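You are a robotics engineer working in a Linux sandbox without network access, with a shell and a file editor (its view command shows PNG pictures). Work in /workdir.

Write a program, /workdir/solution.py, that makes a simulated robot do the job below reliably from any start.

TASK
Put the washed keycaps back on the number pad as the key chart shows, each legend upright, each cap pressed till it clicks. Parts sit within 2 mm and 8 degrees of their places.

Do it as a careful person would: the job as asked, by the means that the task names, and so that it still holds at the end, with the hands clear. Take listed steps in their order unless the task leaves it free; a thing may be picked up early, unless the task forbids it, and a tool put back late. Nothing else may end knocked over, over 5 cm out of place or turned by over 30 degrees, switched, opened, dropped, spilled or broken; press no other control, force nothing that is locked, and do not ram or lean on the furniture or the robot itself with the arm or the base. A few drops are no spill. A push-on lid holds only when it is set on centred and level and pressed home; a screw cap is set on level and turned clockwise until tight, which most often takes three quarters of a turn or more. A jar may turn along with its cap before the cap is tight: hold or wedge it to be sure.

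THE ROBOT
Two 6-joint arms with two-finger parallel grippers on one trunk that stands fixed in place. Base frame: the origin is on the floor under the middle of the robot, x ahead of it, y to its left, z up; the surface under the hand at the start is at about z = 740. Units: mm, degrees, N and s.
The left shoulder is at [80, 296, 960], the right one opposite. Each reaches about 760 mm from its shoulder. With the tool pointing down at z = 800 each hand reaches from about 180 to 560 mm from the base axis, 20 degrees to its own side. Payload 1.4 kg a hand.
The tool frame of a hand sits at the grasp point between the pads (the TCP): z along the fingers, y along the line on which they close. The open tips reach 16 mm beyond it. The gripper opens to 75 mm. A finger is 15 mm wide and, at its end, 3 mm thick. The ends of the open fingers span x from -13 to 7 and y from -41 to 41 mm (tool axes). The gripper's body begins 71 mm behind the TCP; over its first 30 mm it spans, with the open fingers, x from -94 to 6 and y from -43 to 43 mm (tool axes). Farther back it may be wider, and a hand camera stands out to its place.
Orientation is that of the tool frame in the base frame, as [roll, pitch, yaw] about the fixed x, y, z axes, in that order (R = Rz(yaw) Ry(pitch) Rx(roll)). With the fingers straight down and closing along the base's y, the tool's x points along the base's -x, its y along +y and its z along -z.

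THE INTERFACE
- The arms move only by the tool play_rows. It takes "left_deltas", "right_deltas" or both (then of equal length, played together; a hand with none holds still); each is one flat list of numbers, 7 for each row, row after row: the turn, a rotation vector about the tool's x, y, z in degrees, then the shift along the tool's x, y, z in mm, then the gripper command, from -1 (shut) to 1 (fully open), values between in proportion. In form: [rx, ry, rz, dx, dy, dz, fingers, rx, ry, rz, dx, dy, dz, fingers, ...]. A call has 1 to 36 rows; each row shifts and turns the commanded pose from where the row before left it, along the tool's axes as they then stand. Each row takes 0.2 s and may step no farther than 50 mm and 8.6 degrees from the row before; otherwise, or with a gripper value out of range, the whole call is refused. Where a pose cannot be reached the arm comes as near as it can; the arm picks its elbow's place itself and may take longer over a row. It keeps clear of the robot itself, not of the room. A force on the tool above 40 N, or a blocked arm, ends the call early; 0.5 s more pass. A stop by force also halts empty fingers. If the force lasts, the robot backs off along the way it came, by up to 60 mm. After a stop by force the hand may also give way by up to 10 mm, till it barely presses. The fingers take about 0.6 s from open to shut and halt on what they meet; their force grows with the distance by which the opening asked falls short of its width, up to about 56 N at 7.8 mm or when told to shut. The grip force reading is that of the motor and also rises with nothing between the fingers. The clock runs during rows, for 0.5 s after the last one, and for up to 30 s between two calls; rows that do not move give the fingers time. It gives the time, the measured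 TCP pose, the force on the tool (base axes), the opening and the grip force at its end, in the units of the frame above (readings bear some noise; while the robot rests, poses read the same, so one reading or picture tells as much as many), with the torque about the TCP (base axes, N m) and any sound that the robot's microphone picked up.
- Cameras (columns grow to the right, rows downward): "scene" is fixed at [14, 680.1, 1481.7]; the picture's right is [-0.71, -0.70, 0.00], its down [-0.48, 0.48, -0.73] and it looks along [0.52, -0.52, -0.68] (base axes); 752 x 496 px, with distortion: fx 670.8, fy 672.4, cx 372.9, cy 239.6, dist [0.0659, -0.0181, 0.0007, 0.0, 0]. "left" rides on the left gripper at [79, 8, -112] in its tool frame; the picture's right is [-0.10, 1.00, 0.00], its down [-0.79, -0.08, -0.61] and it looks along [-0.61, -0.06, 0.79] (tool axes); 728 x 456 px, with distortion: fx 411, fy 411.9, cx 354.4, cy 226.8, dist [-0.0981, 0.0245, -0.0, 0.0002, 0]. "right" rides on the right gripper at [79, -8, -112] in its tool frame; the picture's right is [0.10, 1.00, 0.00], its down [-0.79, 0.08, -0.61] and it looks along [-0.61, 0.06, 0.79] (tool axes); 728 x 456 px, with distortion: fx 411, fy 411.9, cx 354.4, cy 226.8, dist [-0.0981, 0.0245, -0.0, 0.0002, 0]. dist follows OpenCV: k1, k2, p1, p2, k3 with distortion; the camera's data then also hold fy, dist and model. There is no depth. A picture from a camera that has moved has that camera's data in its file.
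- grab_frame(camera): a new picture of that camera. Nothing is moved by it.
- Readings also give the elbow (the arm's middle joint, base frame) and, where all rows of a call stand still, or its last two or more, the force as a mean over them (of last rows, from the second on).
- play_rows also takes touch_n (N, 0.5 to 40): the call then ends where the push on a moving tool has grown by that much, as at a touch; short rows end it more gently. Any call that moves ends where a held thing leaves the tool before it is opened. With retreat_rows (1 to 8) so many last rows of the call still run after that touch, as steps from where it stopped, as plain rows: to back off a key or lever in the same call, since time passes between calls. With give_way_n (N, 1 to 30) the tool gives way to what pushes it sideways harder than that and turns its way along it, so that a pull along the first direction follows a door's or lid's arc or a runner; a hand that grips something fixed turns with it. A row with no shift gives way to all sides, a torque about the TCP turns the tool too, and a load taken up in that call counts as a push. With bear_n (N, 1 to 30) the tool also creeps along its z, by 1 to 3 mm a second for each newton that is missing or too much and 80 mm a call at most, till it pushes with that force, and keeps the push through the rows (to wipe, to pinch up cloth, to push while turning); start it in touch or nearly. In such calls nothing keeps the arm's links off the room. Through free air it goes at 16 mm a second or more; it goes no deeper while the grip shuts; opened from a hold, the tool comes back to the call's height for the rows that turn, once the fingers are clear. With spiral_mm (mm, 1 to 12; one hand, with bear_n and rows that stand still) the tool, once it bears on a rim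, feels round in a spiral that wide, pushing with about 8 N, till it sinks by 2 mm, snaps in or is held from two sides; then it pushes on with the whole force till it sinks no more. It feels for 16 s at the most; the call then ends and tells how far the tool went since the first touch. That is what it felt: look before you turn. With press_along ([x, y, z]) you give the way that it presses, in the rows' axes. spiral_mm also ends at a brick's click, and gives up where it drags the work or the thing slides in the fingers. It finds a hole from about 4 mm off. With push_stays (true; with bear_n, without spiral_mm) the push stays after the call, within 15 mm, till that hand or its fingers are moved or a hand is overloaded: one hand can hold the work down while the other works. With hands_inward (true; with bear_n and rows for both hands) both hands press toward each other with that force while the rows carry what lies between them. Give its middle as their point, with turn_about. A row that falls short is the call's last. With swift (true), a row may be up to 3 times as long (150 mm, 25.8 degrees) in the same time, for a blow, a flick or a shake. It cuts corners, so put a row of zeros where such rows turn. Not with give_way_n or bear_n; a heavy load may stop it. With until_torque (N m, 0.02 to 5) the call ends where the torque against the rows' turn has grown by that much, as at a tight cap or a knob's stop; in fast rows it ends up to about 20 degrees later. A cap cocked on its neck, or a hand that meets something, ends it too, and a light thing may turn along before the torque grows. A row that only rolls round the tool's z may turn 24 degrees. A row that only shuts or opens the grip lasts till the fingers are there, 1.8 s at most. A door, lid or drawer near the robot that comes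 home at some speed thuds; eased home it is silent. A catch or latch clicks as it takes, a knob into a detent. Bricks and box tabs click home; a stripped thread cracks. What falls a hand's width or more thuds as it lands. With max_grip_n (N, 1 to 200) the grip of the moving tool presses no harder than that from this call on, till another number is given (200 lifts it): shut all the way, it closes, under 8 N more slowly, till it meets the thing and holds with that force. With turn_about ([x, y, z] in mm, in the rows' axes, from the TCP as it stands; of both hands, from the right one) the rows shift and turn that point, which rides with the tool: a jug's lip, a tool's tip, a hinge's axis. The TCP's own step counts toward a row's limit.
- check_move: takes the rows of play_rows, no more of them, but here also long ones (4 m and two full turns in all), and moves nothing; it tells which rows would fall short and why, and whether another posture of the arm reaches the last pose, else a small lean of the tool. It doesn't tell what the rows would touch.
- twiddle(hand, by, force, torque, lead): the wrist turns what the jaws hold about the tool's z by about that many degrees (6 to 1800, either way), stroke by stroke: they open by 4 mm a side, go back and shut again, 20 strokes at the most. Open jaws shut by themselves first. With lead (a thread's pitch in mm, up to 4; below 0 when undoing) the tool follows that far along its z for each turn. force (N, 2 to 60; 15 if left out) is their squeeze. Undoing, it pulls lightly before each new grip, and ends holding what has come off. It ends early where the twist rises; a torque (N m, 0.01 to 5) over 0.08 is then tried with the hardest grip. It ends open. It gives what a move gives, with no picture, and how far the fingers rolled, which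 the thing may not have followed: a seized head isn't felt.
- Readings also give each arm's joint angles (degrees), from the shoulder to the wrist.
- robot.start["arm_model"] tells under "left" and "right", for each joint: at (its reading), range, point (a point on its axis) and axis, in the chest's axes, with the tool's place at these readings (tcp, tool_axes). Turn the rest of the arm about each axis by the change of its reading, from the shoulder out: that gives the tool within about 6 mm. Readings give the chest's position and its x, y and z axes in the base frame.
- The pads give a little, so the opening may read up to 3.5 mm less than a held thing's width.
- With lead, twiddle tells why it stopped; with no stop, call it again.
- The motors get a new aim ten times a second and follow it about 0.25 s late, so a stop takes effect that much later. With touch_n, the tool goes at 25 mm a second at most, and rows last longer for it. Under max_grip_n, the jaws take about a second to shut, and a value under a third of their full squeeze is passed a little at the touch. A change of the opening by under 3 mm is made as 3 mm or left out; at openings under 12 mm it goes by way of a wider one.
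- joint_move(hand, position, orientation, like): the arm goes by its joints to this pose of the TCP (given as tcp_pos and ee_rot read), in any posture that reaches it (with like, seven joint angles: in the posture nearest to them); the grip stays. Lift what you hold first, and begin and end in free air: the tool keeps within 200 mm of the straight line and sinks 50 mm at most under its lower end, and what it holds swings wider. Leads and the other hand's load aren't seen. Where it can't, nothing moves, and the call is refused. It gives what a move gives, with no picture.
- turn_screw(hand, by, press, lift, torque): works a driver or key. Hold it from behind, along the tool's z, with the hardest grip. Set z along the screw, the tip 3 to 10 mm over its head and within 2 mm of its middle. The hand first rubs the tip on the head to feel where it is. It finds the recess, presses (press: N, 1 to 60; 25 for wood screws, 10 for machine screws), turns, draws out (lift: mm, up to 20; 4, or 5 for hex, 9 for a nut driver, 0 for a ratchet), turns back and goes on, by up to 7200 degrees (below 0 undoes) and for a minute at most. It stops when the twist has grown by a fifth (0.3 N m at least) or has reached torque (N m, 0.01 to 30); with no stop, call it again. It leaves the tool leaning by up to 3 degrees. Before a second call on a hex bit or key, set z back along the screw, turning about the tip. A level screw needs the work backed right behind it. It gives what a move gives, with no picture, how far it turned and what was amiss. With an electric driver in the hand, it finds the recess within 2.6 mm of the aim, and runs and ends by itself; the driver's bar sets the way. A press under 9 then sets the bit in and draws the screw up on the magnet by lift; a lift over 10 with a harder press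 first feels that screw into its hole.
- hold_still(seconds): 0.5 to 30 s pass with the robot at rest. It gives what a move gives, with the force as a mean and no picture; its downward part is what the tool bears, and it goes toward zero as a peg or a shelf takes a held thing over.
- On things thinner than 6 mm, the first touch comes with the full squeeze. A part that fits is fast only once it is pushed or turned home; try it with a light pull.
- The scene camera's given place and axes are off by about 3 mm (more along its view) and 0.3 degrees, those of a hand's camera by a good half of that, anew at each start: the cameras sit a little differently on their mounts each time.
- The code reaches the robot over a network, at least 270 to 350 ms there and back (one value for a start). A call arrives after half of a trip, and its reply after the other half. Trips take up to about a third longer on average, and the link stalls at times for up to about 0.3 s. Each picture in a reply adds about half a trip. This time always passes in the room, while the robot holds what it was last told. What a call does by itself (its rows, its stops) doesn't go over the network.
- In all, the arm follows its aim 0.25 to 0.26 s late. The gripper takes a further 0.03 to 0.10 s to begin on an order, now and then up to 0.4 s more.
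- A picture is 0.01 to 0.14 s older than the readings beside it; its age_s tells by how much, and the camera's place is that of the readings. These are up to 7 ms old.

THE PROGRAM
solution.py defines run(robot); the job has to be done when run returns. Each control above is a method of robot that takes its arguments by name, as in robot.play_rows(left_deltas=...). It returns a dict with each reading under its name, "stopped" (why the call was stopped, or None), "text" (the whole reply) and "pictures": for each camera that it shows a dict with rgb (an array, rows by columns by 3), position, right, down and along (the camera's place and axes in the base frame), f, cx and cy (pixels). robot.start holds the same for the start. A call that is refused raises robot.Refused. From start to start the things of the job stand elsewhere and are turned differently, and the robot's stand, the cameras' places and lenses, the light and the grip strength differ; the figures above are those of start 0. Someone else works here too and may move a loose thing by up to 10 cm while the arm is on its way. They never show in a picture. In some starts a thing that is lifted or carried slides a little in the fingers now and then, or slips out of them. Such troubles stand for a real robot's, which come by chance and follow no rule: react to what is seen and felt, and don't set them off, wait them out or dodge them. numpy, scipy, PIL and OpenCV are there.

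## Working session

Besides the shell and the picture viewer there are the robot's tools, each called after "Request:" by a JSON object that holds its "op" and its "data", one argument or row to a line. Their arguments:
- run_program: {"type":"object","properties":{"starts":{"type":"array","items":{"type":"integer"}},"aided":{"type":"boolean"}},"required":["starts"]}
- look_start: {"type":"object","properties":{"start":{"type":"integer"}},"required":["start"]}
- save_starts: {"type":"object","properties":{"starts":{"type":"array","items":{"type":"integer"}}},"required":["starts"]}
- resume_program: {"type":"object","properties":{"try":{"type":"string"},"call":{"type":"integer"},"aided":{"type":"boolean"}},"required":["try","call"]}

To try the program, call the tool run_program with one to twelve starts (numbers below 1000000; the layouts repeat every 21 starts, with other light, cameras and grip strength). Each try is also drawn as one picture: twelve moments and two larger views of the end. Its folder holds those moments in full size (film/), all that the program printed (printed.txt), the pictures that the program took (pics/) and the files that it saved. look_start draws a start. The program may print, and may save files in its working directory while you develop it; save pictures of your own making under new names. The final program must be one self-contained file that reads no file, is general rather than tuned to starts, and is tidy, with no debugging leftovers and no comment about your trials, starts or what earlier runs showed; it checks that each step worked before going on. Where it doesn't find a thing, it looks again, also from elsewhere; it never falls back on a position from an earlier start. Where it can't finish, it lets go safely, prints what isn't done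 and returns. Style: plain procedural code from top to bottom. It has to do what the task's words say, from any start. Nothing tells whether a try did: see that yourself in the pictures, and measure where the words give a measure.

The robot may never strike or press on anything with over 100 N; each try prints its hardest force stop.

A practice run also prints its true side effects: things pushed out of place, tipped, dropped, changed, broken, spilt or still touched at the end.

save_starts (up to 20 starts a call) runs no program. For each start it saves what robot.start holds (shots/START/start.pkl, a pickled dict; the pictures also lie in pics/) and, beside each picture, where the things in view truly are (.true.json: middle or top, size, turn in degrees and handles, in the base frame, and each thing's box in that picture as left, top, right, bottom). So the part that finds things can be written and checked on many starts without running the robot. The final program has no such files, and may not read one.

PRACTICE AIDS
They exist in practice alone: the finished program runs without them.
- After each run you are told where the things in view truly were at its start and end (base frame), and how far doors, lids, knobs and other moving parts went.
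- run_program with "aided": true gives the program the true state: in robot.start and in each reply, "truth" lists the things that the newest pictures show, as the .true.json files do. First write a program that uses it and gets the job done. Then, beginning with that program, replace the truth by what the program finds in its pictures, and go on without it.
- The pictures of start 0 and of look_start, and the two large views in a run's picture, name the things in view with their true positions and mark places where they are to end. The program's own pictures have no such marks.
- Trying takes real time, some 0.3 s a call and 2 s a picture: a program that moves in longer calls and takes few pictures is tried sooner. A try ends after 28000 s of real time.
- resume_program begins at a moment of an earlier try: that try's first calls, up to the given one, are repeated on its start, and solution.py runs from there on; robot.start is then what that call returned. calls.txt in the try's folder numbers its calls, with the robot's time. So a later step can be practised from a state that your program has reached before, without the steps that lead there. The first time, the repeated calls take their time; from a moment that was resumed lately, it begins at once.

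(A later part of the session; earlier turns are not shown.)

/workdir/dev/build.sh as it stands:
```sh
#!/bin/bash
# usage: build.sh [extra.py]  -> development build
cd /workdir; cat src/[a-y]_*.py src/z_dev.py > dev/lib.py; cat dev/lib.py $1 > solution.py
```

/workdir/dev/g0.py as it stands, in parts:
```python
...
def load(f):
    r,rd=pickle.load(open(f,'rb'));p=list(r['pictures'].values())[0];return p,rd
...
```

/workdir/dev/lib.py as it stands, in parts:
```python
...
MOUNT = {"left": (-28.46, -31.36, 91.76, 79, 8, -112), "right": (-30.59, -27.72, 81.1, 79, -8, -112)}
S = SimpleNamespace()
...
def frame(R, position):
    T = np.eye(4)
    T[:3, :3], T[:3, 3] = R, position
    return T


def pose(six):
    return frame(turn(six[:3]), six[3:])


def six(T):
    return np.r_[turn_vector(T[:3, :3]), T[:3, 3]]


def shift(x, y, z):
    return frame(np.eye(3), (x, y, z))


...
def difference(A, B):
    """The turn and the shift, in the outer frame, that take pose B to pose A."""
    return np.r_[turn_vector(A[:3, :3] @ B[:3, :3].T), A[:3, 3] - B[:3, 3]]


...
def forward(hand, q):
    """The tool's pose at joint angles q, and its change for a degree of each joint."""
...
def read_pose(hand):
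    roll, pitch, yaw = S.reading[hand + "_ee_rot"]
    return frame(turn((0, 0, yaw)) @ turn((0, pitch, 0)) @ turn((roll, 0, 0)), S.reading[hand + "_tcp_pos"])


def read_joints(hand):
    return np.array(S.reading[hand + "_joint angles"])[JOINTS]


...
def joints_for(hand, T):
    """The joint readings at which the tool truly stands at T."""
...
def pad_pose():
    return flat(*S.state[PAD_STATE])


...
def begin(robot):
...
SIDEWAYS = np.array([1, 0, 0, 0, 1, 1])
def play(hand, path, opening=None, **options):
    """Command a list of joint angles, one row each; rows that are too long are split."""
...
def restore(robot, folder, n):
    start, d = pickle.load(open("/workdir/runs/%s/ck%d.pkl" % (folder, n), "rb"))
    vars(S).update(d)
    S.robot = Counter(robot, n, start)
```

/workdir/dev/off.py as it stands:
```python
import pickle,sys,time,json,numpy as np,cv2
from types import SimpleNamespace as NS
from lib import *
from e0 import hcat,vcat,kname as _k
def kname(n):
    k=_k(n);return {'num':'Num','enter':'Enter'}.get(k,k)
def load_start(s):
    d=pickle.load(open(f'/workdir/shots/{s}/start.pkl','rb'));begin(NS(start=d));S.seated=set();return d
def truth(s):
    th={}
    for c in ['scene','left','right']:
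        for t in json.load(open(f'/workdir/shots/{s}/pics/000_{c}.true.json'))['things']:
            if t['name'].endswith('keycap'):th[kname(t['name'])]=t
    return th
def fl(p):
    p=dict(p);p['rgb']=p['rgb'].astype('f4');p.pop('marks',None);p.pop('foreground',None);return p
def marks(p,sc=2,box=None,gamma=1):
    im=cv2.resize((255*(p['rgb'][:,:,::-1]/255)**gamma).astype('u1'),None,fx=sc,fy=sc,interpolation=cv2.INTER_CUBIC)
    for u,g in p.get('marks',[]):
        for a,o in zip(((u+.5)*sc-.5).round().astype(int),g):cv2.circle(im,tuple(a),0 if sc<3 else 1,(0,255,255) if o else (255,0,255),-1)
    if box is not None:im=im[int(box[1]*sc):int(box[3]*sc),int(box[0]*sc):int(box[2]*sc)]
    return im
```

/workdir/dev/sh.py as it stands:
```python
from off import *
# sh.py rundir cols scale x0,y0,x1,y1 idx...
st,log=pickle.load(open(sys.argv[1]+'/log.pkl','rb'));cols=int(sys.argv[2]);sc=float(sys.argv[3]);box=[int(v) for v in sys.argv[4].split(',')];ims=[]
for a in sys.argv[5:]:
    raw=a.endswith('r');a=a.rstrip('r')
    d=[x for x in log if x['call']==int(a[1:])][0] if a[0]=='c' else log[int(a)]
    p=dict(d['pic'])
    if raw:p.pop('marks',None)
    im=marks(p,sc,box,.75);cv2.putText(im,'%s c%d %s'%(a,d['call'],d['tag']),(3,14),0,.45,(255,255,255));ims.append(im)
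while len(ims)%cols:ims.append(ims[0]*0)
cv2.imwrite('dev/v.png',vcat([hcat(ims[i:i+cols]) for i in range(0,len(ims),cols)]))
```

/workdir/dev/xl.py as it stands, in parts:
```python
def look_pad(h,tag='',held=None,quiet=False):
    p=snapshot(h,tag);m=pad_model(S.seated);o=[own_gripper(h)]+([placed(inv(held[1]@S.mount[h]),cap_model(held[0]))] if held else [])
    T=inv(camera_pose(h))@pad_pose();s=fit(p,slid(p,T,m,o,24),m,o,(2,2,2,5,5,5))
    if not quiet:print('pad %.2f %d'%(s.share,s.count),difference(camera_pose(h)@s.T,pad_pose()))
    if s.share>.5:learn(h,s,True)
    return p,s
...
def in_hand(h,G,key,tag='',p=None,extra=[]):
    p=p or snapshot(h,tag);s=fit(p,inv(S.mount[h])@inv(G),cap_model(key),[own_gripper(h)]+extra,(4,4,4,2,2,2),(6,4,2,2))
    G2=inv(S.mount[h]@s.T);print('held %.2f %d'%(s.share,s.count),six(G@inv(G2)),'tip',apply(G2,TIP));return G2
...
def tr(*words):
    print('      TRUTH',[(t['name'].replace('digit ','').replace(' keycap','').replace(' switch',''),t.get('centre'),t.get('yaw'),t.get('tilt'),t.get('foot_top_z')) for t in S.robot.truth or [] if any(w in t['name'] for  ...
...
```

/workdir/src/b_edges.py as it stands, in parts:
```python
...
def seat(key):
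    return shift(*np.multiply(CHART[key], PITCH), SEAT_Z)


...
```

Request:
{"op": "resume_program", "data": {
  "try": "runs/008_start0",
  "call": 10,
  "aided": true
}}

```text
start 0: the program ran to its end; ended at 66 s after 41 calls; force stops 0; side effects: none; picture: runs/009_start0/film.png
truly, at the start (base frame, mm): num lock keycap middle [635.0, 254.0, 746.0], turned 15.0 degrees; slash keycap middle [377.0, 325.0, 746.0], turned 52.0 degrees; star keycap middle [479.0, 14.0, 746.0], turned -69.0 degrees; minus keycap middle [410.0, 136.0, 746.0], turned -19.0 degrees; digit seven keycap middle [592.0, -151.0, 746.0], turned 129.0 degrees; digit eight keycap middle [533.0, 415.0, 746.0], turned -42.0 degrees; digit nine keycap middle [354.0, 164.0, 746.0], turned 82.0 degrees; plus keycap middle [273.0, 6.0, 746.0], turned 119.0 degrees; digit four keycap middle [642.0, 459.0, 746.0], turned 68.0 degrees; digit five keycap middle [565.0, -191.0, 746.0], turned -156.0 degrees; digit six keycap middle [453.0, 396.0, 746.0], turned -145.0 degrees; digit one keycap middle [352.0, 258.0, 746.0], turned -70.0 degrees; digit two keycap middle [518.0, 38.0, 746.0], turned -160.0 degrees; digit three keycap middle [542.0, 310.0, 746.0], turned -102.0 degrees; enter keycap middle [513.0, 242.0, 746.0], turned -4.0 degrees; digit zero keycap middle [399.0, 227.0, 746.0], turned -49.0 degrees
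truly, at the end (base frame, mm): num lock keycap middle [635.0, 254.0, 746.0], turned 15.0 degrees; slash keycap middle [377.0, 325.0, 746.0], turned 52.0 degrees; star keycap middle [479.0, 14.0, 746.0], turned -69.0 degrees; minus keycap middle [410.0, 136.0, 746.0], turned -19.0 degrees; digit seven keycap middle [592.0, -151.0, 746.0], turned 129.0 degrees; digit eight keycap middle [533.0, 415.0, 746.0], turned -42.0 degrees; digit nine keycap middle [354.0, 164.0, 746.0], turned 82.0 degrees; plus keycap middle [273.0, 6.0, 746.0], turned 119.0 degrees; digit four keycap middle [642.0, 459.0, 746.0], turned 68.0 degrees; digit five keycap middle [565.0, -191.0, 746.0], turned -156.0 degrees; digit six keycap middle [453.0, 396.0, 746.0], turned -145.0 degrees; digit one keycap middle [352.0, 258.0, 746.0], turned -70.0 degrees; digit two keycap middle [518.0, 38.0, 746.0], turned -160.0 degrees; digit three keycap middle [504.0, 140.0, 771.0], turned -88.0 degrees; enter keycap middle [513.0, 242.0, 746.0], turned -4.0 degrees; digit zero keycap middle [399.0, 227.0, 746.0], turned -49.0 degrees
w 14.1 30.5 
held 0.81 39 [ 0.49 -0.45  0.4   0.35  0.15 -0.33] tip [-4.02  0.26  8.08]
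10 0.77 rel [ 0.15  0.24  0.03 -1.03 -0.19  1.28]
      TRUTH [('three', [505.0, 140.0, 769.0], -89.0, 2, [762.0, 775.0])]
   #37 t 53 l  1 rows p [497.1, 132.2, 792.5] aim-q [ 0.39  1.69  0.88 -1.75  0.58  0.42] F [-0.7, 1.1, 5.0] w 14.1 30.6 
held 0.81 39 [ 0.56 -0.52  0.27  0.45  0.2  -0.4 ] tip [-4.11  0.2   8.15]
12 0.77 rel [ 0.18  0.19  0.02 -1.02 -0.23  1.06]
      TRUTH [('three', [505.0, 140.0, 768.0], -89.0, 2, [762.0, 775.0])]
   #39 t 54 l  1 rows p [497.0, 132.1, 791.8] aim-q [ 0.29  1.96  1.05 -2.19  0.48  0.42] F [-1.9, 0.2, 6.3] w 14.1 30.7 
held 0.82 40 [ 0.57 -0.54  0.38  0.42  0.2  -0.38] tip [-4.08  0.22  8.14]
15 0.77 rel [ 0.25  0.16  0.01 -1.04 -0.27  0.96]
      TRUTH [('three', [505.0, 140.0, 768.0], -89.0, 2, [762.0, 775.0])]
   #41 t 56 l  1 rows p [497.0, 132.2, 791.4] aim-q [ 0.29  2.33  1.11 -2.62  0.38  0.42] F [-3.2, 1.5, 7.6] w 14.1 30.7 
held 0.82 40 [ 0.44 -0.6   0.42  0.37  0.17 -0.33] tip [-4.02  0.22  8.09]
18 0.77 rel [ 0.31  0.11  0.01 -1.04 -0.31  0.88]
      TRUTH [('three', [505.0, 140.0, 768.0], -89.0, 2, [762.0, 775.0])]
   #43 t 58 l  1 rows p [497.3, 132.1, 791.0] aim-q [ 0.29  2.73  1.33 -3.24  0.38  0.42] F [-2.4, 1.2, 10.1] w 14.1 30.9 
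held 0.82 40 [ 0.48 -0.71  0.54  0.36  0.18 -0.29] tip [-4.    0.23  8.05]
22 0.77 rel [ 0.32  0.08  0.01 -1.08 -0.34  0.81]
      TRUTH [('three', [505.0, 140.0, 768.0], -89.0, 2, [762.0, 775.0])]
   #45 t 60 l  1 rows p [497.1, 132.2, 790.5] aim-q [ 0.29  3.22  1.55 -3.86  0.28  0.42] F [-1.9, 1.2, 12.3] w 14.1 30.2 
held 0.81 38 [-0.03 -0.78 -0.18  0.29  0.14 -0.2 ] tip [-3.92  0.15  7.97]
26 0.78 rel [ 0.43  0.01  0.01 -1.09 -0.39  0.69]
      TRUTH [('three', [505.0, 140.0, 768.0], -89.0, 1, [762.0, 775.0])]
   #47 t 61 l  1 rows p [497.1, 132.1, 790.1] aim-q [ 0.19  3.62  1.67 -4.47  0.18  0.42] F [-3.3, 1.3, 14.0] w 14.1 30.4 
held 0.83 38 [-0.28 -0.98 -0.4   0.32  0.14 -0.17] tip [-3.92  0.1   7.96]
30 0.77 rel [ 0.5  -0.07 -0.   -1.08 -0.42  0.62]
      TRUTH [('three', [505.0, 140.0, 768.0], -89.0, 1, [762.0, 774.0])]
   #49 t 63 l  2 rows p [499.7, 130.8, 781.0] aim-q [ 0.19 -0.31 -0.24  2.16  0.18  0.42] F [1.8, 0.1, -1.5] w 22.1 0.0 
   #50 t 65 l  5 rows p [497.6, 131.3, 807.5] aim-q [ 0.36 -1.9  -0.51  0.41  0.45  0.54] F [0.2, 0.4, -3.7] w 22.1 0.0 
pad 0.75 812 [-0.11 -0.39 -0.07  1.06 -0.65  3.63]
      TRUTH [('three', [504.0, 140.0, 771.0], -88.0, 0, [765.0, 778.0])]
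```

```bash
cd /workdir && head -45 runs/009_start0/printed.txt | cut -c1-170; rm -f dev/v.png; python3 dev/sh.py runs/009_start0 4 2.2 270,110,440,260 c25r c27r c27 c30r c32r c34r c48r c51r
```

```text
   #11 t 21 l  9 rows p [537.3, 311.8, 773.7] aim-q [ 0.35  1.32  0.49 -0.46  0.18  0.46] F [0.3, 0.2, 3.6] w 35.9 0.1 
cap 0.83 [ 0.    0.   -1.24  0.38  0.02  0.  ] z 739.1 739.6
tip [-2.39  0.1   8.66]
   #13 t 24 l  4 rows p [537.0, 311.6, 773.4] aim-q [ 0.25  1.32  0.49 -0.46  0.18  0.46] F [0.4, 1.5, 2.3] w 35.9 0.0 
cap 0.88 [ 0.    0.   -0.06 -0.42  0.24  0.  ] z 739.9 739.9
tip [-2.24 -0.25  8.4 ]
   #15 t 27 l  3 rows p [536.2, 311.3, 772.4] aim-q [ 0.25  1.22  0.49 -0.46  0.18  0.46] F [-3.1, -0.5, 3.4] w 14.1 31.2 
held 0.88 43 [-1.27 -1.16 -0.49  1.15 -0.33  1.33] tip [-3.39  0.24  7.41]
   #17 t 29 l  5 rows p [534.6, 310.6, 822.0] aim-q [ 0.28 -1.54 -0.46  0.46  0.34  0.4 ] F [0.0, 0.1, -2.9] w 14.1 30.9 
held 0.83 40 [ 0.05 -1.01  0.35  0.48 -0.04 -0.24] tip [-3.74  0.3   7.72]
   #19 t 32 l 10 rows p [490.7, 131.5, 828.8] aim-q [ 0.37 -0.87 -0.67  0.65  0.88  0.8 ] F [-0.1, 1.1, -2.2] w 14.1 30.8 
pad 0.86 853 [-1.06 -0.4   1.76  3.32  2.1   0.38]
   #21 t 36 l  9 rows p [496.8, 130.9, 812.3] aim-q [ 0.34  1.5   0.43 -0.43  0.61  0.68] F [0.1, 0.2, 4.0] w 14.1 30.7 
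pad 0.82 850 [-0.09  0.03  0.27 -0.41  0.37 -1.87]
rel [-0.16 -0.01 -0.64 -0.54 -1.72 20.39]
   #23 t 39 l  9 rows p [495.1, 133.4, 799.0] aim-q [ 0.5   1.33  0.33 -0.77  0.72  0.49] F [-0.9, 0.7, 2.6] w 14.1 30.8 
pad 0.77 780 [-0.01 -0.08  0.02 -0.01  0.19  0.08]
rel [-0.04  0.63  0.09 -2.63  0.78  7.15]
   #25 t 42 l 10 rows p [499.5, 132.1, 801.8] aim-q [ 0.49  1.4   0.32 -0.1   0.68  0.52] F [-0.9, 1.5, 2.9] w 14.1 31.2 
pad 0.78 820 [-0.22 -0.34 -0.01  1.52 -0.55  2.05]
rel [-0.09 -0.18  0.01  0.97 -0.27  7.69]
checkpoint 26
   #27 t 44 l  1 rows p [498.4, 132.3, 799.3] aim-q [ 0.49  1.35  0.43 -0.46  0.68  0.52] F [-1.4, 1.3, 2.3] w 14.1 30.2 
held 0.82 40 [ 0.35 -0.89  0.25  0.29  0.15 -0.18] tip [-3.9   0.22  7.96]
2 0.79 rel [-0.09 -0.14  0.01  0.78 -0.31  7.33]
      TRUTH [('three', [506.0, 140.0, 775.0], -89.0, 2, [768.0, 781.0])]
   #29 t 46 l  1 rows p [496.6, 132.6, 797.2] aim-q [ 0.49  1.4   0.54 -1.02  0.78  0.52] F [-0.6, 0.7, 3.3] w 14.1 30.2 
held 0.80 39 [ 0.36 -1.16  0.57  0.44  0.11 -0.34] tip [-4.01  0.29  8.14]
4 0.79 rel [-0.    0.23 -0.12 -1.2  -0.26  5.04]
      TRUTH [('three', [505.0, 140.0, 772.0], -89.0, 2, [766.0, 779.0])]
   #31 t 48 l  1 rows p [497.1, 132.3, 795.6] aim-q [ 0.39  1.44  0.55 -1.08  0.68  0.42] F [-1.4, 1.5, 3.9] w 14.1 30.8 
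held 0.80 41 [ 0.24 -1.01  0.32  0.49  0.11 -0.4 ] tip [-4.08  0.25  8.19]
6 0.78 rel [ 0.05  0.17  0.   -1.02 -0.17  3.96]
      TRUTH [('three', [505.0, 141.0, 771.0], -89.0, 2, [765.0, 778.0])]
   #33 t 49 l  1 rows p [497.2, 132.2, 794.6] aim-q [ 0.39  1.49  0.66 -1.34  0.58  0.42] F [-0.9, 0.8, 4.0] w 14.1 30.5 
held 0.81 39 [ 0.32 -0.72  0.36  0.34  0.13 -0.3 ] tip [-3.97  0.24  8.07]
8 0.78 rel [ 0.09  0.25  0.02 -1.02 -0.18  2.59]
      TRUTH [('three', [505.0, 141.0, 770.0], -89.0, 2, [763.0, 776.0])]
   #35 t 51 l  1 rows p [497.1, 132.3, 792.9] aim-q [ 0.39  1.54  0.77 -1.39  0.58  0.42] F [0.1, 1.5, 4.1] w 14.1 30.5 
held 0.81 39 [ 0.49 -0.45  0.4   0.35  0.15 -0.33] tip [-4.02  0.26  8.08]
10 0.77 rel [ 0.15  0.24  0.03 -1.03 -0.19  1.28]
      TRUTH [('three', [505.0, 140.0, 769.0], -89.0, 2, [762.0, 775.0])]
   #37 t 53 l  1 rows p [497.1, 132.2, 792.5] aim-q [ 0.39  1.69  0.88 -1.75  0.58  0.42] F [-0.7, 1.1, 5.0] w 14.1 30.6 
held 0.81 39 [ 0.56 -0.52  0.27  0.45  0.2  -0.4 ] tip [-4.11  0.2   8.15]
12 0.77 rel [ 0.18  0.19  0.02 -1.02 -0.23  1.06]Traceback (most recent call last):
  File "/workdir/dev/sh.py", line 6, in <module>
    d=[x for x in log if x['call']==int(a[1:])][0] if a[0]=='c' else log[int(a)]
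      ~~~~~~~~~~~~~~~~~~~~~~~~~~~~~~~~~~~~~~~~~^^^
IndexError: list index out of range
```

View /workdir/dev/v.png

```text
The path /workdir/dev/v.png does not exist. Please provide a valid path.
```

```bash
cd /workdir && python3 dev/sh.py runs/009_start0 4 2.2 270,110,440,260 c22r c26r c26 c30r c32r c34r c48r c51r
```

```text
(no output)
```

View /workdir/dev/v.png

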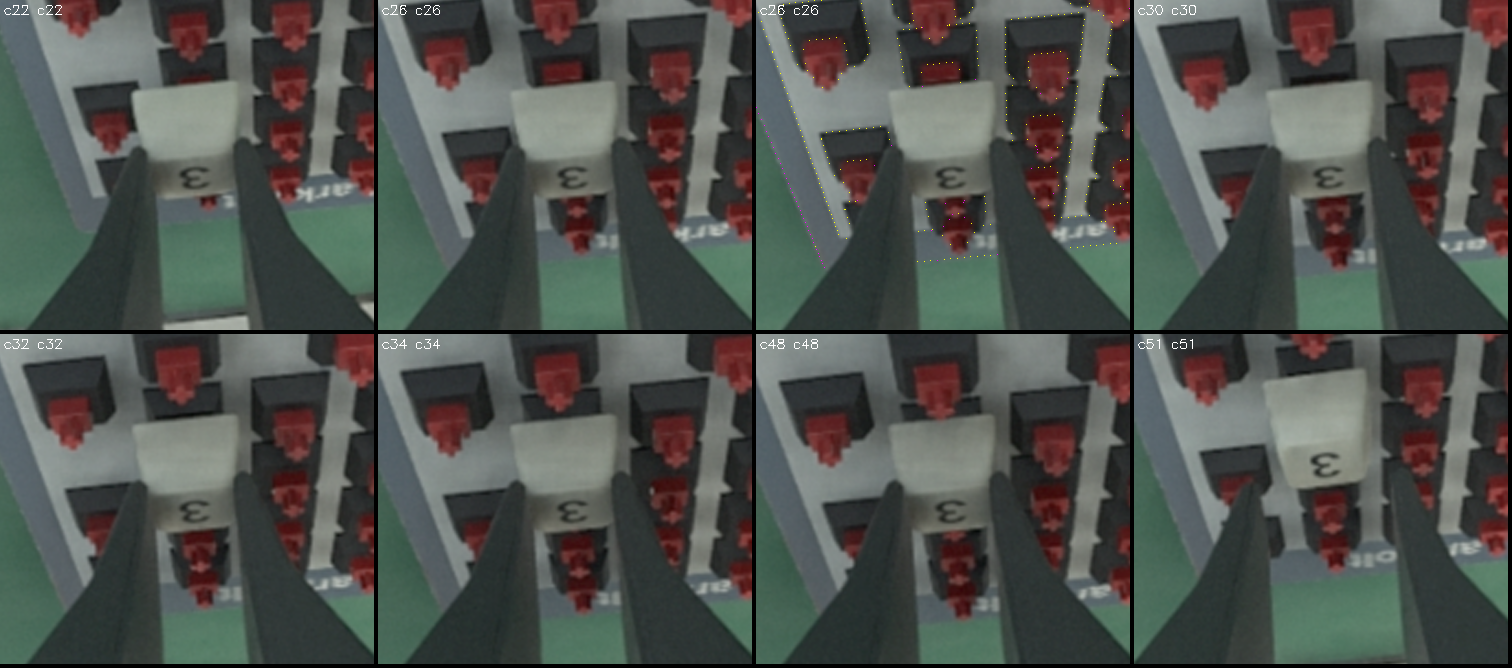

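```bash
cd /workdir && cat > dev/x2.py <<'E'
def main(robot):
    restore(robot,'009_start0',26);h='left';key='3';G=S.G
    up=lambda z:pad_pose()@shift(0,0,z)@seat(key)@G
    q=S.aim_joints[h];dq=(joints_for(h,up(0))-joints_for(h,up(9)))/9*(1-SIDEWAYS)
    play(h,[q+dq*d for d in (2,4,6,8,10,12)])
    for d in(30,36,42,48,54,60):
        play(h,[q+dq*d]);p,s=look_pad(h,held=(key,G),quiet=True);G2=in_hand(h,G,key,p=p);print(d,'%.2f'%s.share,'rel',six(inv(seat(key))@inv(G@S.mount[h]@s.T)));tr('three')
    print(S.reading['text'],S.reading.keys())
    play(h,[q+dq*d for d in (30,5,0,0)]);look_pad(h,held=(key,G),quiet=True);tr('three')
    play(h,[q+dq*d for d in (-8,-15)]);look_pad(h,held=(key,G),quiet=True);tr('three')
    play(h,[q+dq*d for d in (-25,)]);look_pad(h,held=(key,G),quiet=True);tr('three')
    print([t for t in S.robot.truth if 'keycap' not in t['name']][:3])
E
cat dev/xl.py dev/x2.py > /tmp/x.py; dev/build.sh /tmp/x.py
```

```text
(no output)
```

Request:
{"op": "resume_program", "data": {
  "try": "runs/009_start0",
  "call": 26,
  "aided": true
}}

```text
start 0: the program ran to its end; ended at 61 s after 19 calls; force stops 0; side effects: none; picture: runs/010_start0/film.png
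truly, at the start (base frame, mm): num lock keycap middle [635.0, 254.0, 746.0], turned 15.0 degrees; slash keycap middle [377.0, 325.0, 746.0], turned 52.0 degrees; star keycap middle [479.0, 14.0, 746.0], turned -69.0 degrees; minus keycap middle [410.0, 136.0, 746.0], turned -19.0 degrees; digit seven keycap middle [592.0, -151.0, 746.0], turned 129.0 degrees; digit eight keycap middle [533.0, 415.0, 746.0], turned -42.0 degrees; digit nine keycap middle [354.0, 164.0, 746.0], turned 82.0 degrees; plus keycap middle [273.0, 6.0, 746.0], turned 119.0 degrees; digit four keycap middle [642.0, 459.0, 746.0], turned 68.0 degrees; digit five keycap middle [565.0, -191.0, 746.0], turned -156.0 degrees; digit six keycap middle [453.0, 396.0, 746.0], turned -145.0 degrees; digit one keycap middle [352.0, 258.0, 746.0], turned -70.0 degrees; digit two keycap middle [518.0, 38.0, 746.0], turned -160.0 degrees; digit three keycap middle [542.0, 310.0, 746.0], turned -102.0 degrees; enter keycap middle [513.0, 242.0, 746.0], turned -4.0 degrees; digit zero keycap middle [399.0, 227.0, 746.0], turned -49.0 degrees
truly, at the end (base frame, mm): num lock keycap middle [635.0, 254.0, 746.0], turned 15.0 degrees; slash keycap middle [377.0, 325.0, 746.0], turned 52.0 degrees; star keycap middle [479.0, 14.0, 746.0], turned -69.0 degrees; minus keycap middle [410.0, 136.0, 746.0], turned -19.0 degrees; digit seven keycap middle [592.0, -151.0, 746.0], turned 129.0 degrees; digit eight keycap middle [533.0, 415.0, 746.0], turned -42.0 degrees; digit nine keycap middle [354.0, 164.0, 746.0], turned 82.0 degrees; plus keycap middle [273.0, 6.0, 746.0], turned 119.0 degrees; digit four keycap middle [642.0, 459.0, 746.0], turned 68.0 degrees; digit five keycap middle [565.0, -191.0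, 746.0], turned -156.0 degrees; digit six keycap middle [453.0, 396.0, 746.0], turned -145.0 degrees; digit one keycap middle [352.0, 258.0, 746.0], turned -70.0 degrees; digit two keycap middle [518.0, 38.0, 746.0], turned -160.0 degrees; digit three keycap middle [576.0, 222.0, 748.0], turned 36.0 degrees; enter keycap middle [503.0, 244.0, 746.0], turned -12.0 degrees; digit zero keycap middle [399.0, 227.0, 746.0], turned -49.0 degrees
.07   0.36  -7.36  25.49  87.42 -29.45]
      TRUTH [('three', [576.0, 222.0, 748.0], 36.0, 102, [738.0, 758.0])]
   #36 t 53 l  1 rows p [525.3, 226.0, 759.9] aim-q [14.09  2.79  0.9  -0.67 10.28 19.32] F [-5.2, 2.1, 20.8] w 0.8 0.1 
held 0.58 28 [ 1.15  0.73  3.17 -0.17  1.41 -0.1 ] tip [-3.72 -0.75  7.79]
54 0.81 rel [ -1.03   0.33  -7.35  25.47  87.44 -29.43]
      TRUTH [('three', [576.0, 222.0, 748.0], 36.0, 102, [738.0, 758.0])]
   #38 t 54 l  1 rows p [525.3, 226.1, 759.4] aim-q [14.09  3.43  1.23 -1.64 10.18 19.32] F [-7.6, 1.3, 23.0] w 0.8 0.1 
held 0.50 21 [-1.25 -0.03  0.97 -0.17  1.01 -0.27] tip [-3.58 -0.82  7.98]
60 0.81 rel [ -1.01   0.3   -7.35  25.48  87.43 -29.45]
      TRUTH [('three', [576.0, 222.0, 748.0], 36.0, 102, [738.0, 758.0])]
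time_s: 54.5
left_tcp_pos: [525.3, 226.1, 759.4]
left_ee_rot: [-176.0, 29.0, 177.4]
left_force: [-7.6, 1.3, 23.0]
left_moment: [0.13, 0.48, -0.08]
left_width: 0.8
left_finger_force: 0.1
left_joint angles: [8.1, 42.9, 0.0, 101.2, 6.7, 88.7, 4.8]
left_elbow: [258.0, 272.0, 1153.0]
right_tcp_pos: [265.5, -65.9, 998.3]
right_ee_rot: [-179.7, 0.4, -179.4]
right_force: [0.0, 0.5, -0.8]
right_moment: [0.02, -0.01, -0.03]
right_width: 75.0
right_finger_force: 0.2
right_joint angles: [43.5, 15.6, 0.0, 82.6, 81.8, 90.5, 42.9]
right_elbow: [126.2, -237.9, 1214.1]
left joints allow a turn about the tool's z of: [120.0, -110.0]
chest position: [-0.4, -0.0, 960.0]
chest axes: [[1.0, 0.0, 0.0006], [0.0, 1.0, 0.0001], [-0.0006, -0.0001, 1.0]] dict_keys(['stopped', 'text', 'time_s', 'left_tcp_pos', 'left_ee_rot', 'left_force', 'left_moment', 'left_width', 'left_finger_force', 'left_joint angles', 'left_elbow', 'right_tcp_pos', 'right_ee_rot', 'right_force', 'right_moment', 'right_width', 'right_finger_force', 'right_joint angles', 'right_elbow', "left joints allow a turn about the tool's z of", 'chest position', 'chest axes', 'truth', 'pictures'])
   #40 t 57 l  4 rows p [522.3, 226.1, 765.0] aim-q [13.99 -3.   -1.98  7.4  10.18 19.32] F [1.8, 1.1, -2.0] w 0.8 0.0 
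      TRUTH [('three', [576.0, 222.0, 748.0], 36.0, 102, [738.0, 758.0])]
   #42 t 59 l  2 rows p [512.8, 227.4, 772.4] aim-q [13.99 -3.36 -2.81  6.48 10.18 19.32] F [0.2, 0.7, -3.9] w 0.8 0.1 
      TRUTH [('three', [576.0, 222.0, 748.0], 36.0, 102, [738.0, 758.0])]
   #44 t 60 l  1 rows p [511.1, 227.5, 781.8] aim-q [13.99 -3.19 -3.06  6.37 10.18 19.32] F [0.5, 0.9, -3.5] w 0.8 0.1 
      TRUTH [('three', [576.0, 222.0, 748.0], 36.0, 102, [738.0, 758.0])]
[]
```

```bash
cd /workdir && head -4 runs/009_start0/calls.txt; sed -n 14,28p runs/009_start0/calls.txt; tail -2 runs/009_start0/calls.txt; echo; head -5 runs/010_start0/calls.txt; head -5 runs/010_start0/printed.txt
```

```text
1 3.2 s play_rows
2 3.6 s grab_frame
3 7.8 s play_rows
4 8.2 s grab_frame
14 24.0 s grab_frame
15 26.7 s play_rows
16 27.1 s grab_frame
17 29.1 s play_rows
18 29.4 s grab_frame
19 32.4 s play_rows
20 32.7 s grab_frame
21 35.7 s play_rows
22 36.1 s grab_frame
23 39.0 s play_rows
24 39.4 s grab_frame
25 42.5 s play_rows
26 42.9 s grab_frame
27 44.2 s play_rows
28 44.6 s grab_frame
50 65.1 s play_rows
51 65.5 s grab_frame

1 3.2 s play_rows
2 3.6 s grab_frame
3 7.8 s play_rows
4 8.2 s grab_frame
5 11.3 s play_rows
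   #27 t 45 l  6 rows p [524.8, 226.0, 772.1] aim-q [14.09 -0.81 -0.72  4.25 10.38 19.32] F [0.4, 0.1, 3.5] w 0.8 0.1 
   #28 t 46 l  1 rows p [525.0, 226.0, 762.2] aim-q [14.09  0.12 -0.33  3.13 10.38 19.32] F [-1.5, 0.5, 8.9] w 0.8 0.1 
held 0.36 15 [-1.13 -0.08  1.25 -0.16  1.01 -0.23] tip [-3.58 -0.79  7.94]
30 0.80 rel [ -1.18   0.45  -7.38  25.47  87.4  -29.45]
      TRUTH [('three', [576.0, 222.0, 748.0], 36.0, 102, [738.0, 758.0])]
```

```bash
cd /workdir && sed -n 9,30p runs/010_start0/calls.txt | tr '\n' ';'; ls runs/010_start0 runs/010_start0/film runs/009_start0; python3 -c "
import cv2
im=cv2.imread('runs/010_start0/film.png');print(im.shape);cv2.imwrite('dev/v.png',cv2.resize(im,None,fx=.75,fy=.75,interpolation=cv2.INTER_AREA))"
```

```text
9 18.1 s play_rows;10 18.5 s grab_frame;11 21.4 s play_rows;12 21.7 s grab_frame;13 23.7 s play_rows;14 24.0 s grab_frame;15 26.7 s play_rows;16 27.1 s grab_frame;17 29.1 s play_rows;18 29.4 s grab_frame;19 31.9 s play_rows;20 32.2 s grab_frame;21 35.2 s play_rows;22 35.6 s grab_frame;23 38.5 s play_rows;24 38.9 s grab_frame;25 42.0 s play_rows;26 42.4 s grab_frame;27 44.7 s play_rows;28 45.7 s play_rows;29 46.1 s grab_frame;30 47.5 s play_rows;runs/009_start0:
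calls.txt
ck26.pkl
film
film.png
log.pkl
pics
printed.txt
solution.py

runs/010_start0:
calls.txt
film
film.png
log.pkl
pics
printed.txt
solution.py

runs/010_start0/film:
00_18s.png
01_24s.png
02_24s.png
03_29s.png
04_35s.png
05_42s.png
06_42s.png
07_48s.png
08_53s.png
09_59s.png
10_59s.png
11_61s.png
(1000, 1280, 3)
```

View /workdir/dev/v.png

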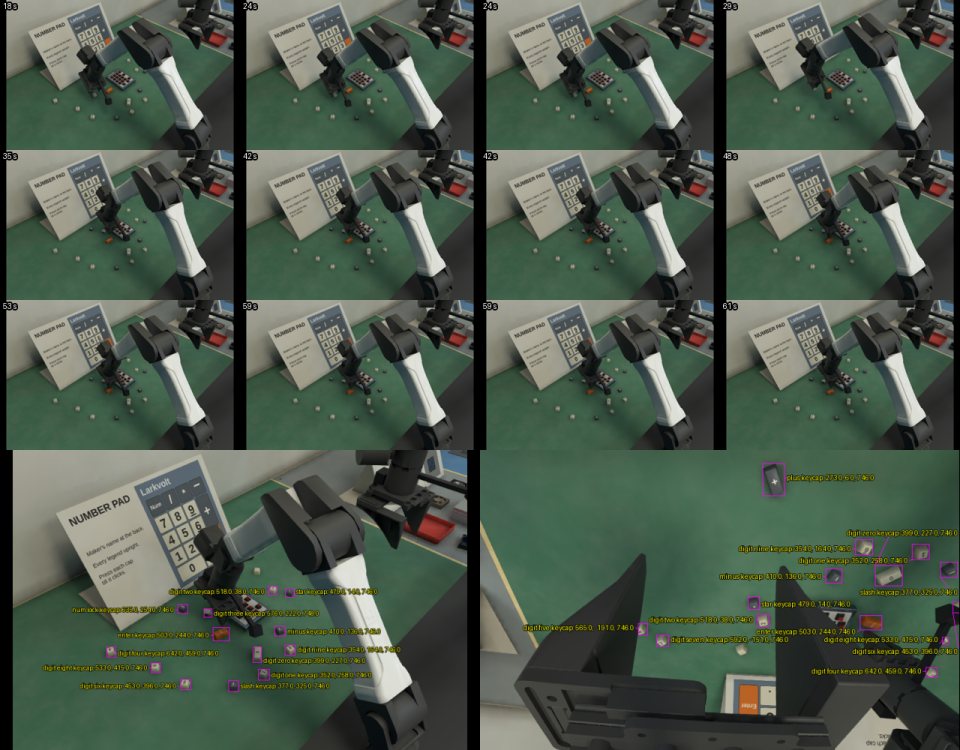

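```bash
cd /workdir && sed -i "s/restore(robot,'009_start0',26);h='left';key='3';G=S.G/restore(robot,'009_start0',26);h='left';key='3';G=S.G;print(robot.start['left_tcp_pos'],robot.start['left_width'])\n    if robot.start['left_width']<10:return/; s/print(S.reading\['text'\],S.reading.keys())//" dev/x2.py; cat dev/xl.py dev/x2.py > /tmp/x.py; dev/build.sh /tmp/x.py
```

```text
(no output)
```

Request:
{"op": "resume_program", "data": {
  "try": "runs/009_start0",
  "call": 25,
  "aided": true
}}

```text
start 0: the program ran to its end; ended at 61 s after 19 calls; force stops 0; side effects: np k3 is still touched; picture: runs/011_start0/film.png
truly, at the start (base frame, mm): num lock keycap middle [635.0, 254.0, 746.0], turned 15.0 degrees; slash keycap middle [377.0, 325.0, 746.0], turned 52.0 degrees; star keycap middle [479.0, 14.0, 746.0], turned -69.0 degrees; minus keycap middle [410.0, 136.0, 746.0], turned -19.0 degrees; digit seven keycap middle [592.0, -151.0, 746.0], turned 129.0 degrees; digit eight keycap middle [533.0, 415.0, 746.0], turned -42.0 degrees; digit nine keycap middle [354.0, 164.0, 746.0], turned 82.0 degrees; plus keycap middle [273.0, 6.0, 746.0], turned 119.0 degrees; digit four keycap middle [642.0, 459.0, 746.0], turned 68.0 degrees; digit five keycap middle [565.0, -191.0, 746.0], turned -156.0 degrees; digit six keycap middle [453.0, 396.0, 746.0], turned -145.0 degrees; digit one keycap middle [352.0, 258.0, 746.0], turned -70.0 degrees; digit two keycap middle [518.0, 38.0, 746.0], turned -160.0 degrees; digit three keycap middle [542.0, 310.0, 746.0], turned -102.0 degrees; enter keycap middle [513.0, 242.0, 746.0], turned -4.0 degrees; digit zero keycap middle [399.0, 227.0, 746.0], turned -49.0 degrees
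truly, at the end (base frame, mm): num lock keycap middle [635.0, 254.0, 746.0], turned 15.0 degrees; slash keycap middle [377.0, 325.0, 746.0], turned 52.0 degrees; star keycap middle [479.0, 14.0, 746.0], turned -69.0 degrees; minus keycap middle [410.0, 136.0, 746.0], turned -19.0 degrees; digit seven keycap middle [592.0, -151.0, 746.0], turned 129.0 degrees; digit eight keycap middle [533.0, 415.0, 746.0], turned -42.0 degrees; digit nine keycap middle [354.0, 164.0, 746.0], turned 82.0 degrees; plus keycap middle [273.0, 6.0, 746.0], turned 119.0 degrees; digit four keycap middle [642.0, 459.0, 746.0], turned 68.0 degrees; digit five keycap middle [565.0, -191.0, 746.0], turned -156.0 degrees; digit six keycap middle [453.0, 396.0, 746.0], turned -145.0 degrees; digit one keycap middle [352.0, 258.0, 746.0], turned -70.0 degrees; digit two keycap middle [518.0, 38.0, 746.0], turned -160.0 degrees; digit three keycap middle [502.0, 141.0, 770.0], turned -89.0 degrees; enter keycap middle [513.0, 242.0, 746.0], turned -4.0 degrees; digit zero keycap middle [399.0, 227.0, 746.0], turned -49.0 degrees
131.9, 790.1] aim-q [ 0.29  3.62  1.67 -4.47  0.48  0.52] F [-3.4, 1.9, 12.8] w 14.1 30.4 
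held 0.83 39 [-0.09 -0.92 -0.19  0.33  0.17 -0.17] tip [-3.94  0.11  7.95]
30 0.77 rel [ 0.3   0.04 -0.11 -1.1  -0.47  0.6 ]
      TRUTH [('three', [505.0, 140.0, 768.0], -89.0, 1, [762.0, 774.0])]
   #30 t 48 l  1 rows p [497.5, 132.5, 789.3] aim-q [ 0.29  4.36  1.9  -5.25  0.28  0.52] F [-3.1, -0.1, 17.5] w 14.1 30.9 
held 0.79 37 [ 0.1  -0.93  0.    0.24  0.16 -0.07] tip [-3.85  0.16  7.85]
36 0.76 rel [ 0.49 -0.11 -0.12 -1.12 -0.51  0.47]
      TRUTH [('three', [505.0, 140.0, 768.0], -89.0, 1, [762.0, 774.0])]
   #32 t 49 l  1 rows p [497.1, 132.5, 787.8] aim-q [ 0.19  4.9   2.04 -5.92  0.08  0.52] F [-6.3, 1.9, 18.9] w 14.1 30.2 ['heard: snap']
held 0.74 37 [ 0.34 -2.05  0.09  0.14  0.17  0.09] tip [-3.6   0.18  7.76]
42 0.76 rel [ 0.65 -0.25 -0.13 -1.35 -0.37 -0.47]
      TRUTH [('three', [504.0, 140.0, 767.0], -89.0, 1, [761.0, 773.0])]
   #34 t 51 l  1 rows p [497.4, 132.5, 787.2] aim-q [ 0.19  5.64  2.27 -6.79 -0.12  0.52] F [-5.5, 0.5, 22.7] w 13.9 30.2 
held 0.71 35 [-0.04 -1.85 -0.26  0.02  0.13  0.1 ] tip [-3.51  0.15  7.74]
48 0.78 rel [ 0.82 -0.41 -0.15 -1.31 -0.35 -0.45]
      TRUTH [('three', [504.0, 140.0, 767.0], -89.0, 1, [761.0, 773.0])]
   #36 t 53 l  1 rows p [497.6, 133.1, 786.6] aim-q [ 0.19  6.39  2.4  -7.47 -0.32  0.72] F [-6.1, 1.1, 26.0] w 13.9 30.6 
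held 0.80 41 [-0.51 -2.13  0.41  0.16  0.22 -0.03] tip [-3.6   0.05  7.89]
54 0.76 rel [ 1.06 -0.61 -0.37 -1.29 -0.31 -0.41]
      TRUTH [('three', [504.0, 140.0, 767.0], -89.0, 1, [761.0, 773.0])]
   #38 t 54 l  1 rows p [497.7, 133.1, 785.8] aim-q [ 0.09  7.03  2.63 -8.34 -0.62  0.82] F [-8.2, 1.8, 27.8] w 14.1 30.0 
held 0.83 38 [-0.96 -1.39 -0.51 -0.2   0.12  0.18] tip [-3.35  0.03  7.63]
60 0.76 rel [ 1.31 -0.8  -0.44 -1.17 -0.3  -0.49]
      TRUTH [('three', [504.0, 140.0, 767.0], -89.0, 1, [761.0, 773.0])]
   #40 t 57 l  4 rows p [497.3, 133.6, 791.8] aim-q [ 0.09  0.4  -0.58  1.5  -0.52  0.92] F [-3.4, 1.8, 1.3] w 14.1 31.6 
      TRUTH [('three', [504.0, 140.0, 767.0], -89.0, 0, [761.0, 773.0])]
   #42 t 59 l  2 rows p [497.5, 133.1, 795.9] aim-q [ 0.09 -1.26 -0.41  2.58 -0.52  0.82] F [0.5, -0.6, -3.4] w 14.1 31.0 
      TRUTH [('three', [505.0, 140.0, 770.0], -89.0, 0, [764.0, 776.0])]
   #44 t 60 l  1 rows p [496.1, 133.6, 797.2] aim-q [ 0.09 -2.39 -0.76  3.57 -0.42  0.82] F [1.1, -1.3, -5.9] w 14.1 30.6 
      TRUTH [('three', [502.0, 141.0, 770.0], -89.0, 0, [764.0, 777.0])]
[]
```

```bash
cd /workdir && cat > dev/t4.py <<'E'
from off import *
for run in sys.argv[1:]:
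    st,log=pickle.load(open(run+'/log.pkl','rb'));begin(NS(start=st))
    for d in log:
        h=d['h'];S.reading=d['r'];p=d['pic'];C=frame(np.c_[p['right'],p['down'],p['along']],p['position'])
        T=C@inv(pose(MOUNT[h]));e=difference(T,read_pose(h));J=forward(h,read_joints(h))[1]
        print(d['call'],e,'dq',np.linalg.solve(J,e),'aim-q',d['aim'][h]-read_joints(h),'fk',difference(forward(h,read_joints(h))[0],read_pose(h))[3:])
    print(p['right'],p['position'])
E
python3 dev/t4.py runs/009_start0 | head -16
```

```text
12 [ 0.02 -0.02 -0.05 -0.62 -1.02  0.04] dq [ 0.13 -0.13  0.24 -0.13  0.06  0.06] aim-q [ 0.35  1.32  0.49 -0.46  0.18  0.46] fk [-0.41  0.38 -0.38]
14 [-0.   -0.06 -0.07 -0.68 -1.06 -0.07] dq [ 0.13 -0.14  0.31 -0.24  0.02  0.05] aim-q [ 0.25  1.32  0.49 -0.46  0.18  0.46] fk [-0.09 -0.25 -0.08]
16 [-0.03  0.02 -0.04 -0.43 -1.09 -0.04] dq [ 0.13 -0.07  0.14 -0.07  0.03  0.09] aim-q [ 0.25  1.22  0.49 -0.46  0.18  0.46] fk [0.38 0.03 0.12]
18 [ 0.01  0.15  0.01 -1.25 -1.14 -0.36] dq [ 0.15 -0.13  0.25 -0.    0.1   0.13] aim-q [ 0.28 -1.54 -0.46  0.46  0.34  0.4 ] fk [ 0.02 -0.29 -0.35]
20 [ 0.04 -0.1   0.24  0.03 -0.72  0.15] dq [ 0.14  0.01 -0.03 -0.01  0.24  0.31] aim-q [ 0.37 -0.87 -0.67  0.65  0.88  0.8 ] fk [0.3  0.25 0.41]
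22 [-0.02 -0.02 -0.05 -0.08 -1.08  0.12] dq [ 0.13  0.03 -0.08  0.03  0.02  0.08] aim-q [ 0.34  1.5   0.43 -0.43  0.61  0.68] fk [0.72 0.35 0.32]
24 [-0.04  0.   -0.03 -0.08 -1.24  0.25] dq [ 0.14  0.03 -0.13  0.09  0.01  0.12] aim-q [ 0.5   1.33  0.33 -0.77  0.72  0.49] fk [ 0.31  0.39 -0.15]
26 [ 0.14  0.32 -0.05 -1.32 -1.05 -2.22] dq [ 0.2   0.31 -0.08  0.14  0.08  0.13] aim-q [ 0.49  1.4   0.32 -0.1   0.68  0.52] fk [-0.27 -0.01 -0.2 ]
28 [ 0.02 -0.05 -0.05 -0.37 -1.26 -0.21] dq [ 0.18  0.03  0.02 -0.07  0.1   0.1 ] aim-q [ 0.49  1.35  0.43 -0.46  0.68  0.52] fk [ 0.06  0.1  -0.06]
30 [-0.05 -0.07 -0.1   0.01 -1.48 -0.45] dq [ 0.17  0.1  -0.03 -0.15  0.01  0.07] aim-q [ 0.49  1.4   0.54 -1.02  0.78  0.52] fk [0.48 0.04 0.2 ]
32 [-0.01 -0.03 -0.05 -0.11 -1.12  0.05] dq [ 0.14  0.03 -0.07  0.01  0.04  0.08] aim-q [ 0.39  1.44  0.55 -1.08  0.68  0.42] fk [-0.21 -0.23  0.15]
34 [ 0.01  0.01 -0.04 -0.36 -1.07 -0.33] dq [ 0.15  0.06 -0.03 -0.01  0.06  0.1 ] aim-q [ 0.39  1.49  0.66 -1.34  0.58  0.42] fk [-0.36  0.2  -0.28]
36 [-0.01  0.   -0.1  -0.36 -1.22 -0.23] dq [ 0.16  0.05 -0.02 -0.02  0.02  0.06] aim-q [ 0.39  1.54  0.77 -1.39  0.58  0.42] fk [ 0.33 -0.13  0.24]
38 [ 0.01 -0.02 -0.09 -0.34 -1.19 -0.29] dq [ 0.16  0.05 -0.01 -0.05  0.05  0.05] aim-q [ 0.39  1.69  0.88 -1.75  0.58  0.42] fk [ 0.06  0.07 -0.14]
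40 [-0.01 -0.06 -0.02 -0.1  -1.17  0.17] dq [ 0.15  0.01 -0.05 -0.    0.07  0.11] aim-q [ 0.29  1.96  1.05 -2.19  0.48  0.42] fk [ 0.08 -0.36 -0.08]
42 [ 0.04  0.02 -0.01 -0.07 -1.19  0.11] dq [ 0.16  0.08 -0.18  0.16  0.1   0.12] aim-q [ 0.29  2.33  1.11 -2.62  0.38  0.42] fk [-0.05 -0.09 -0.04]
```

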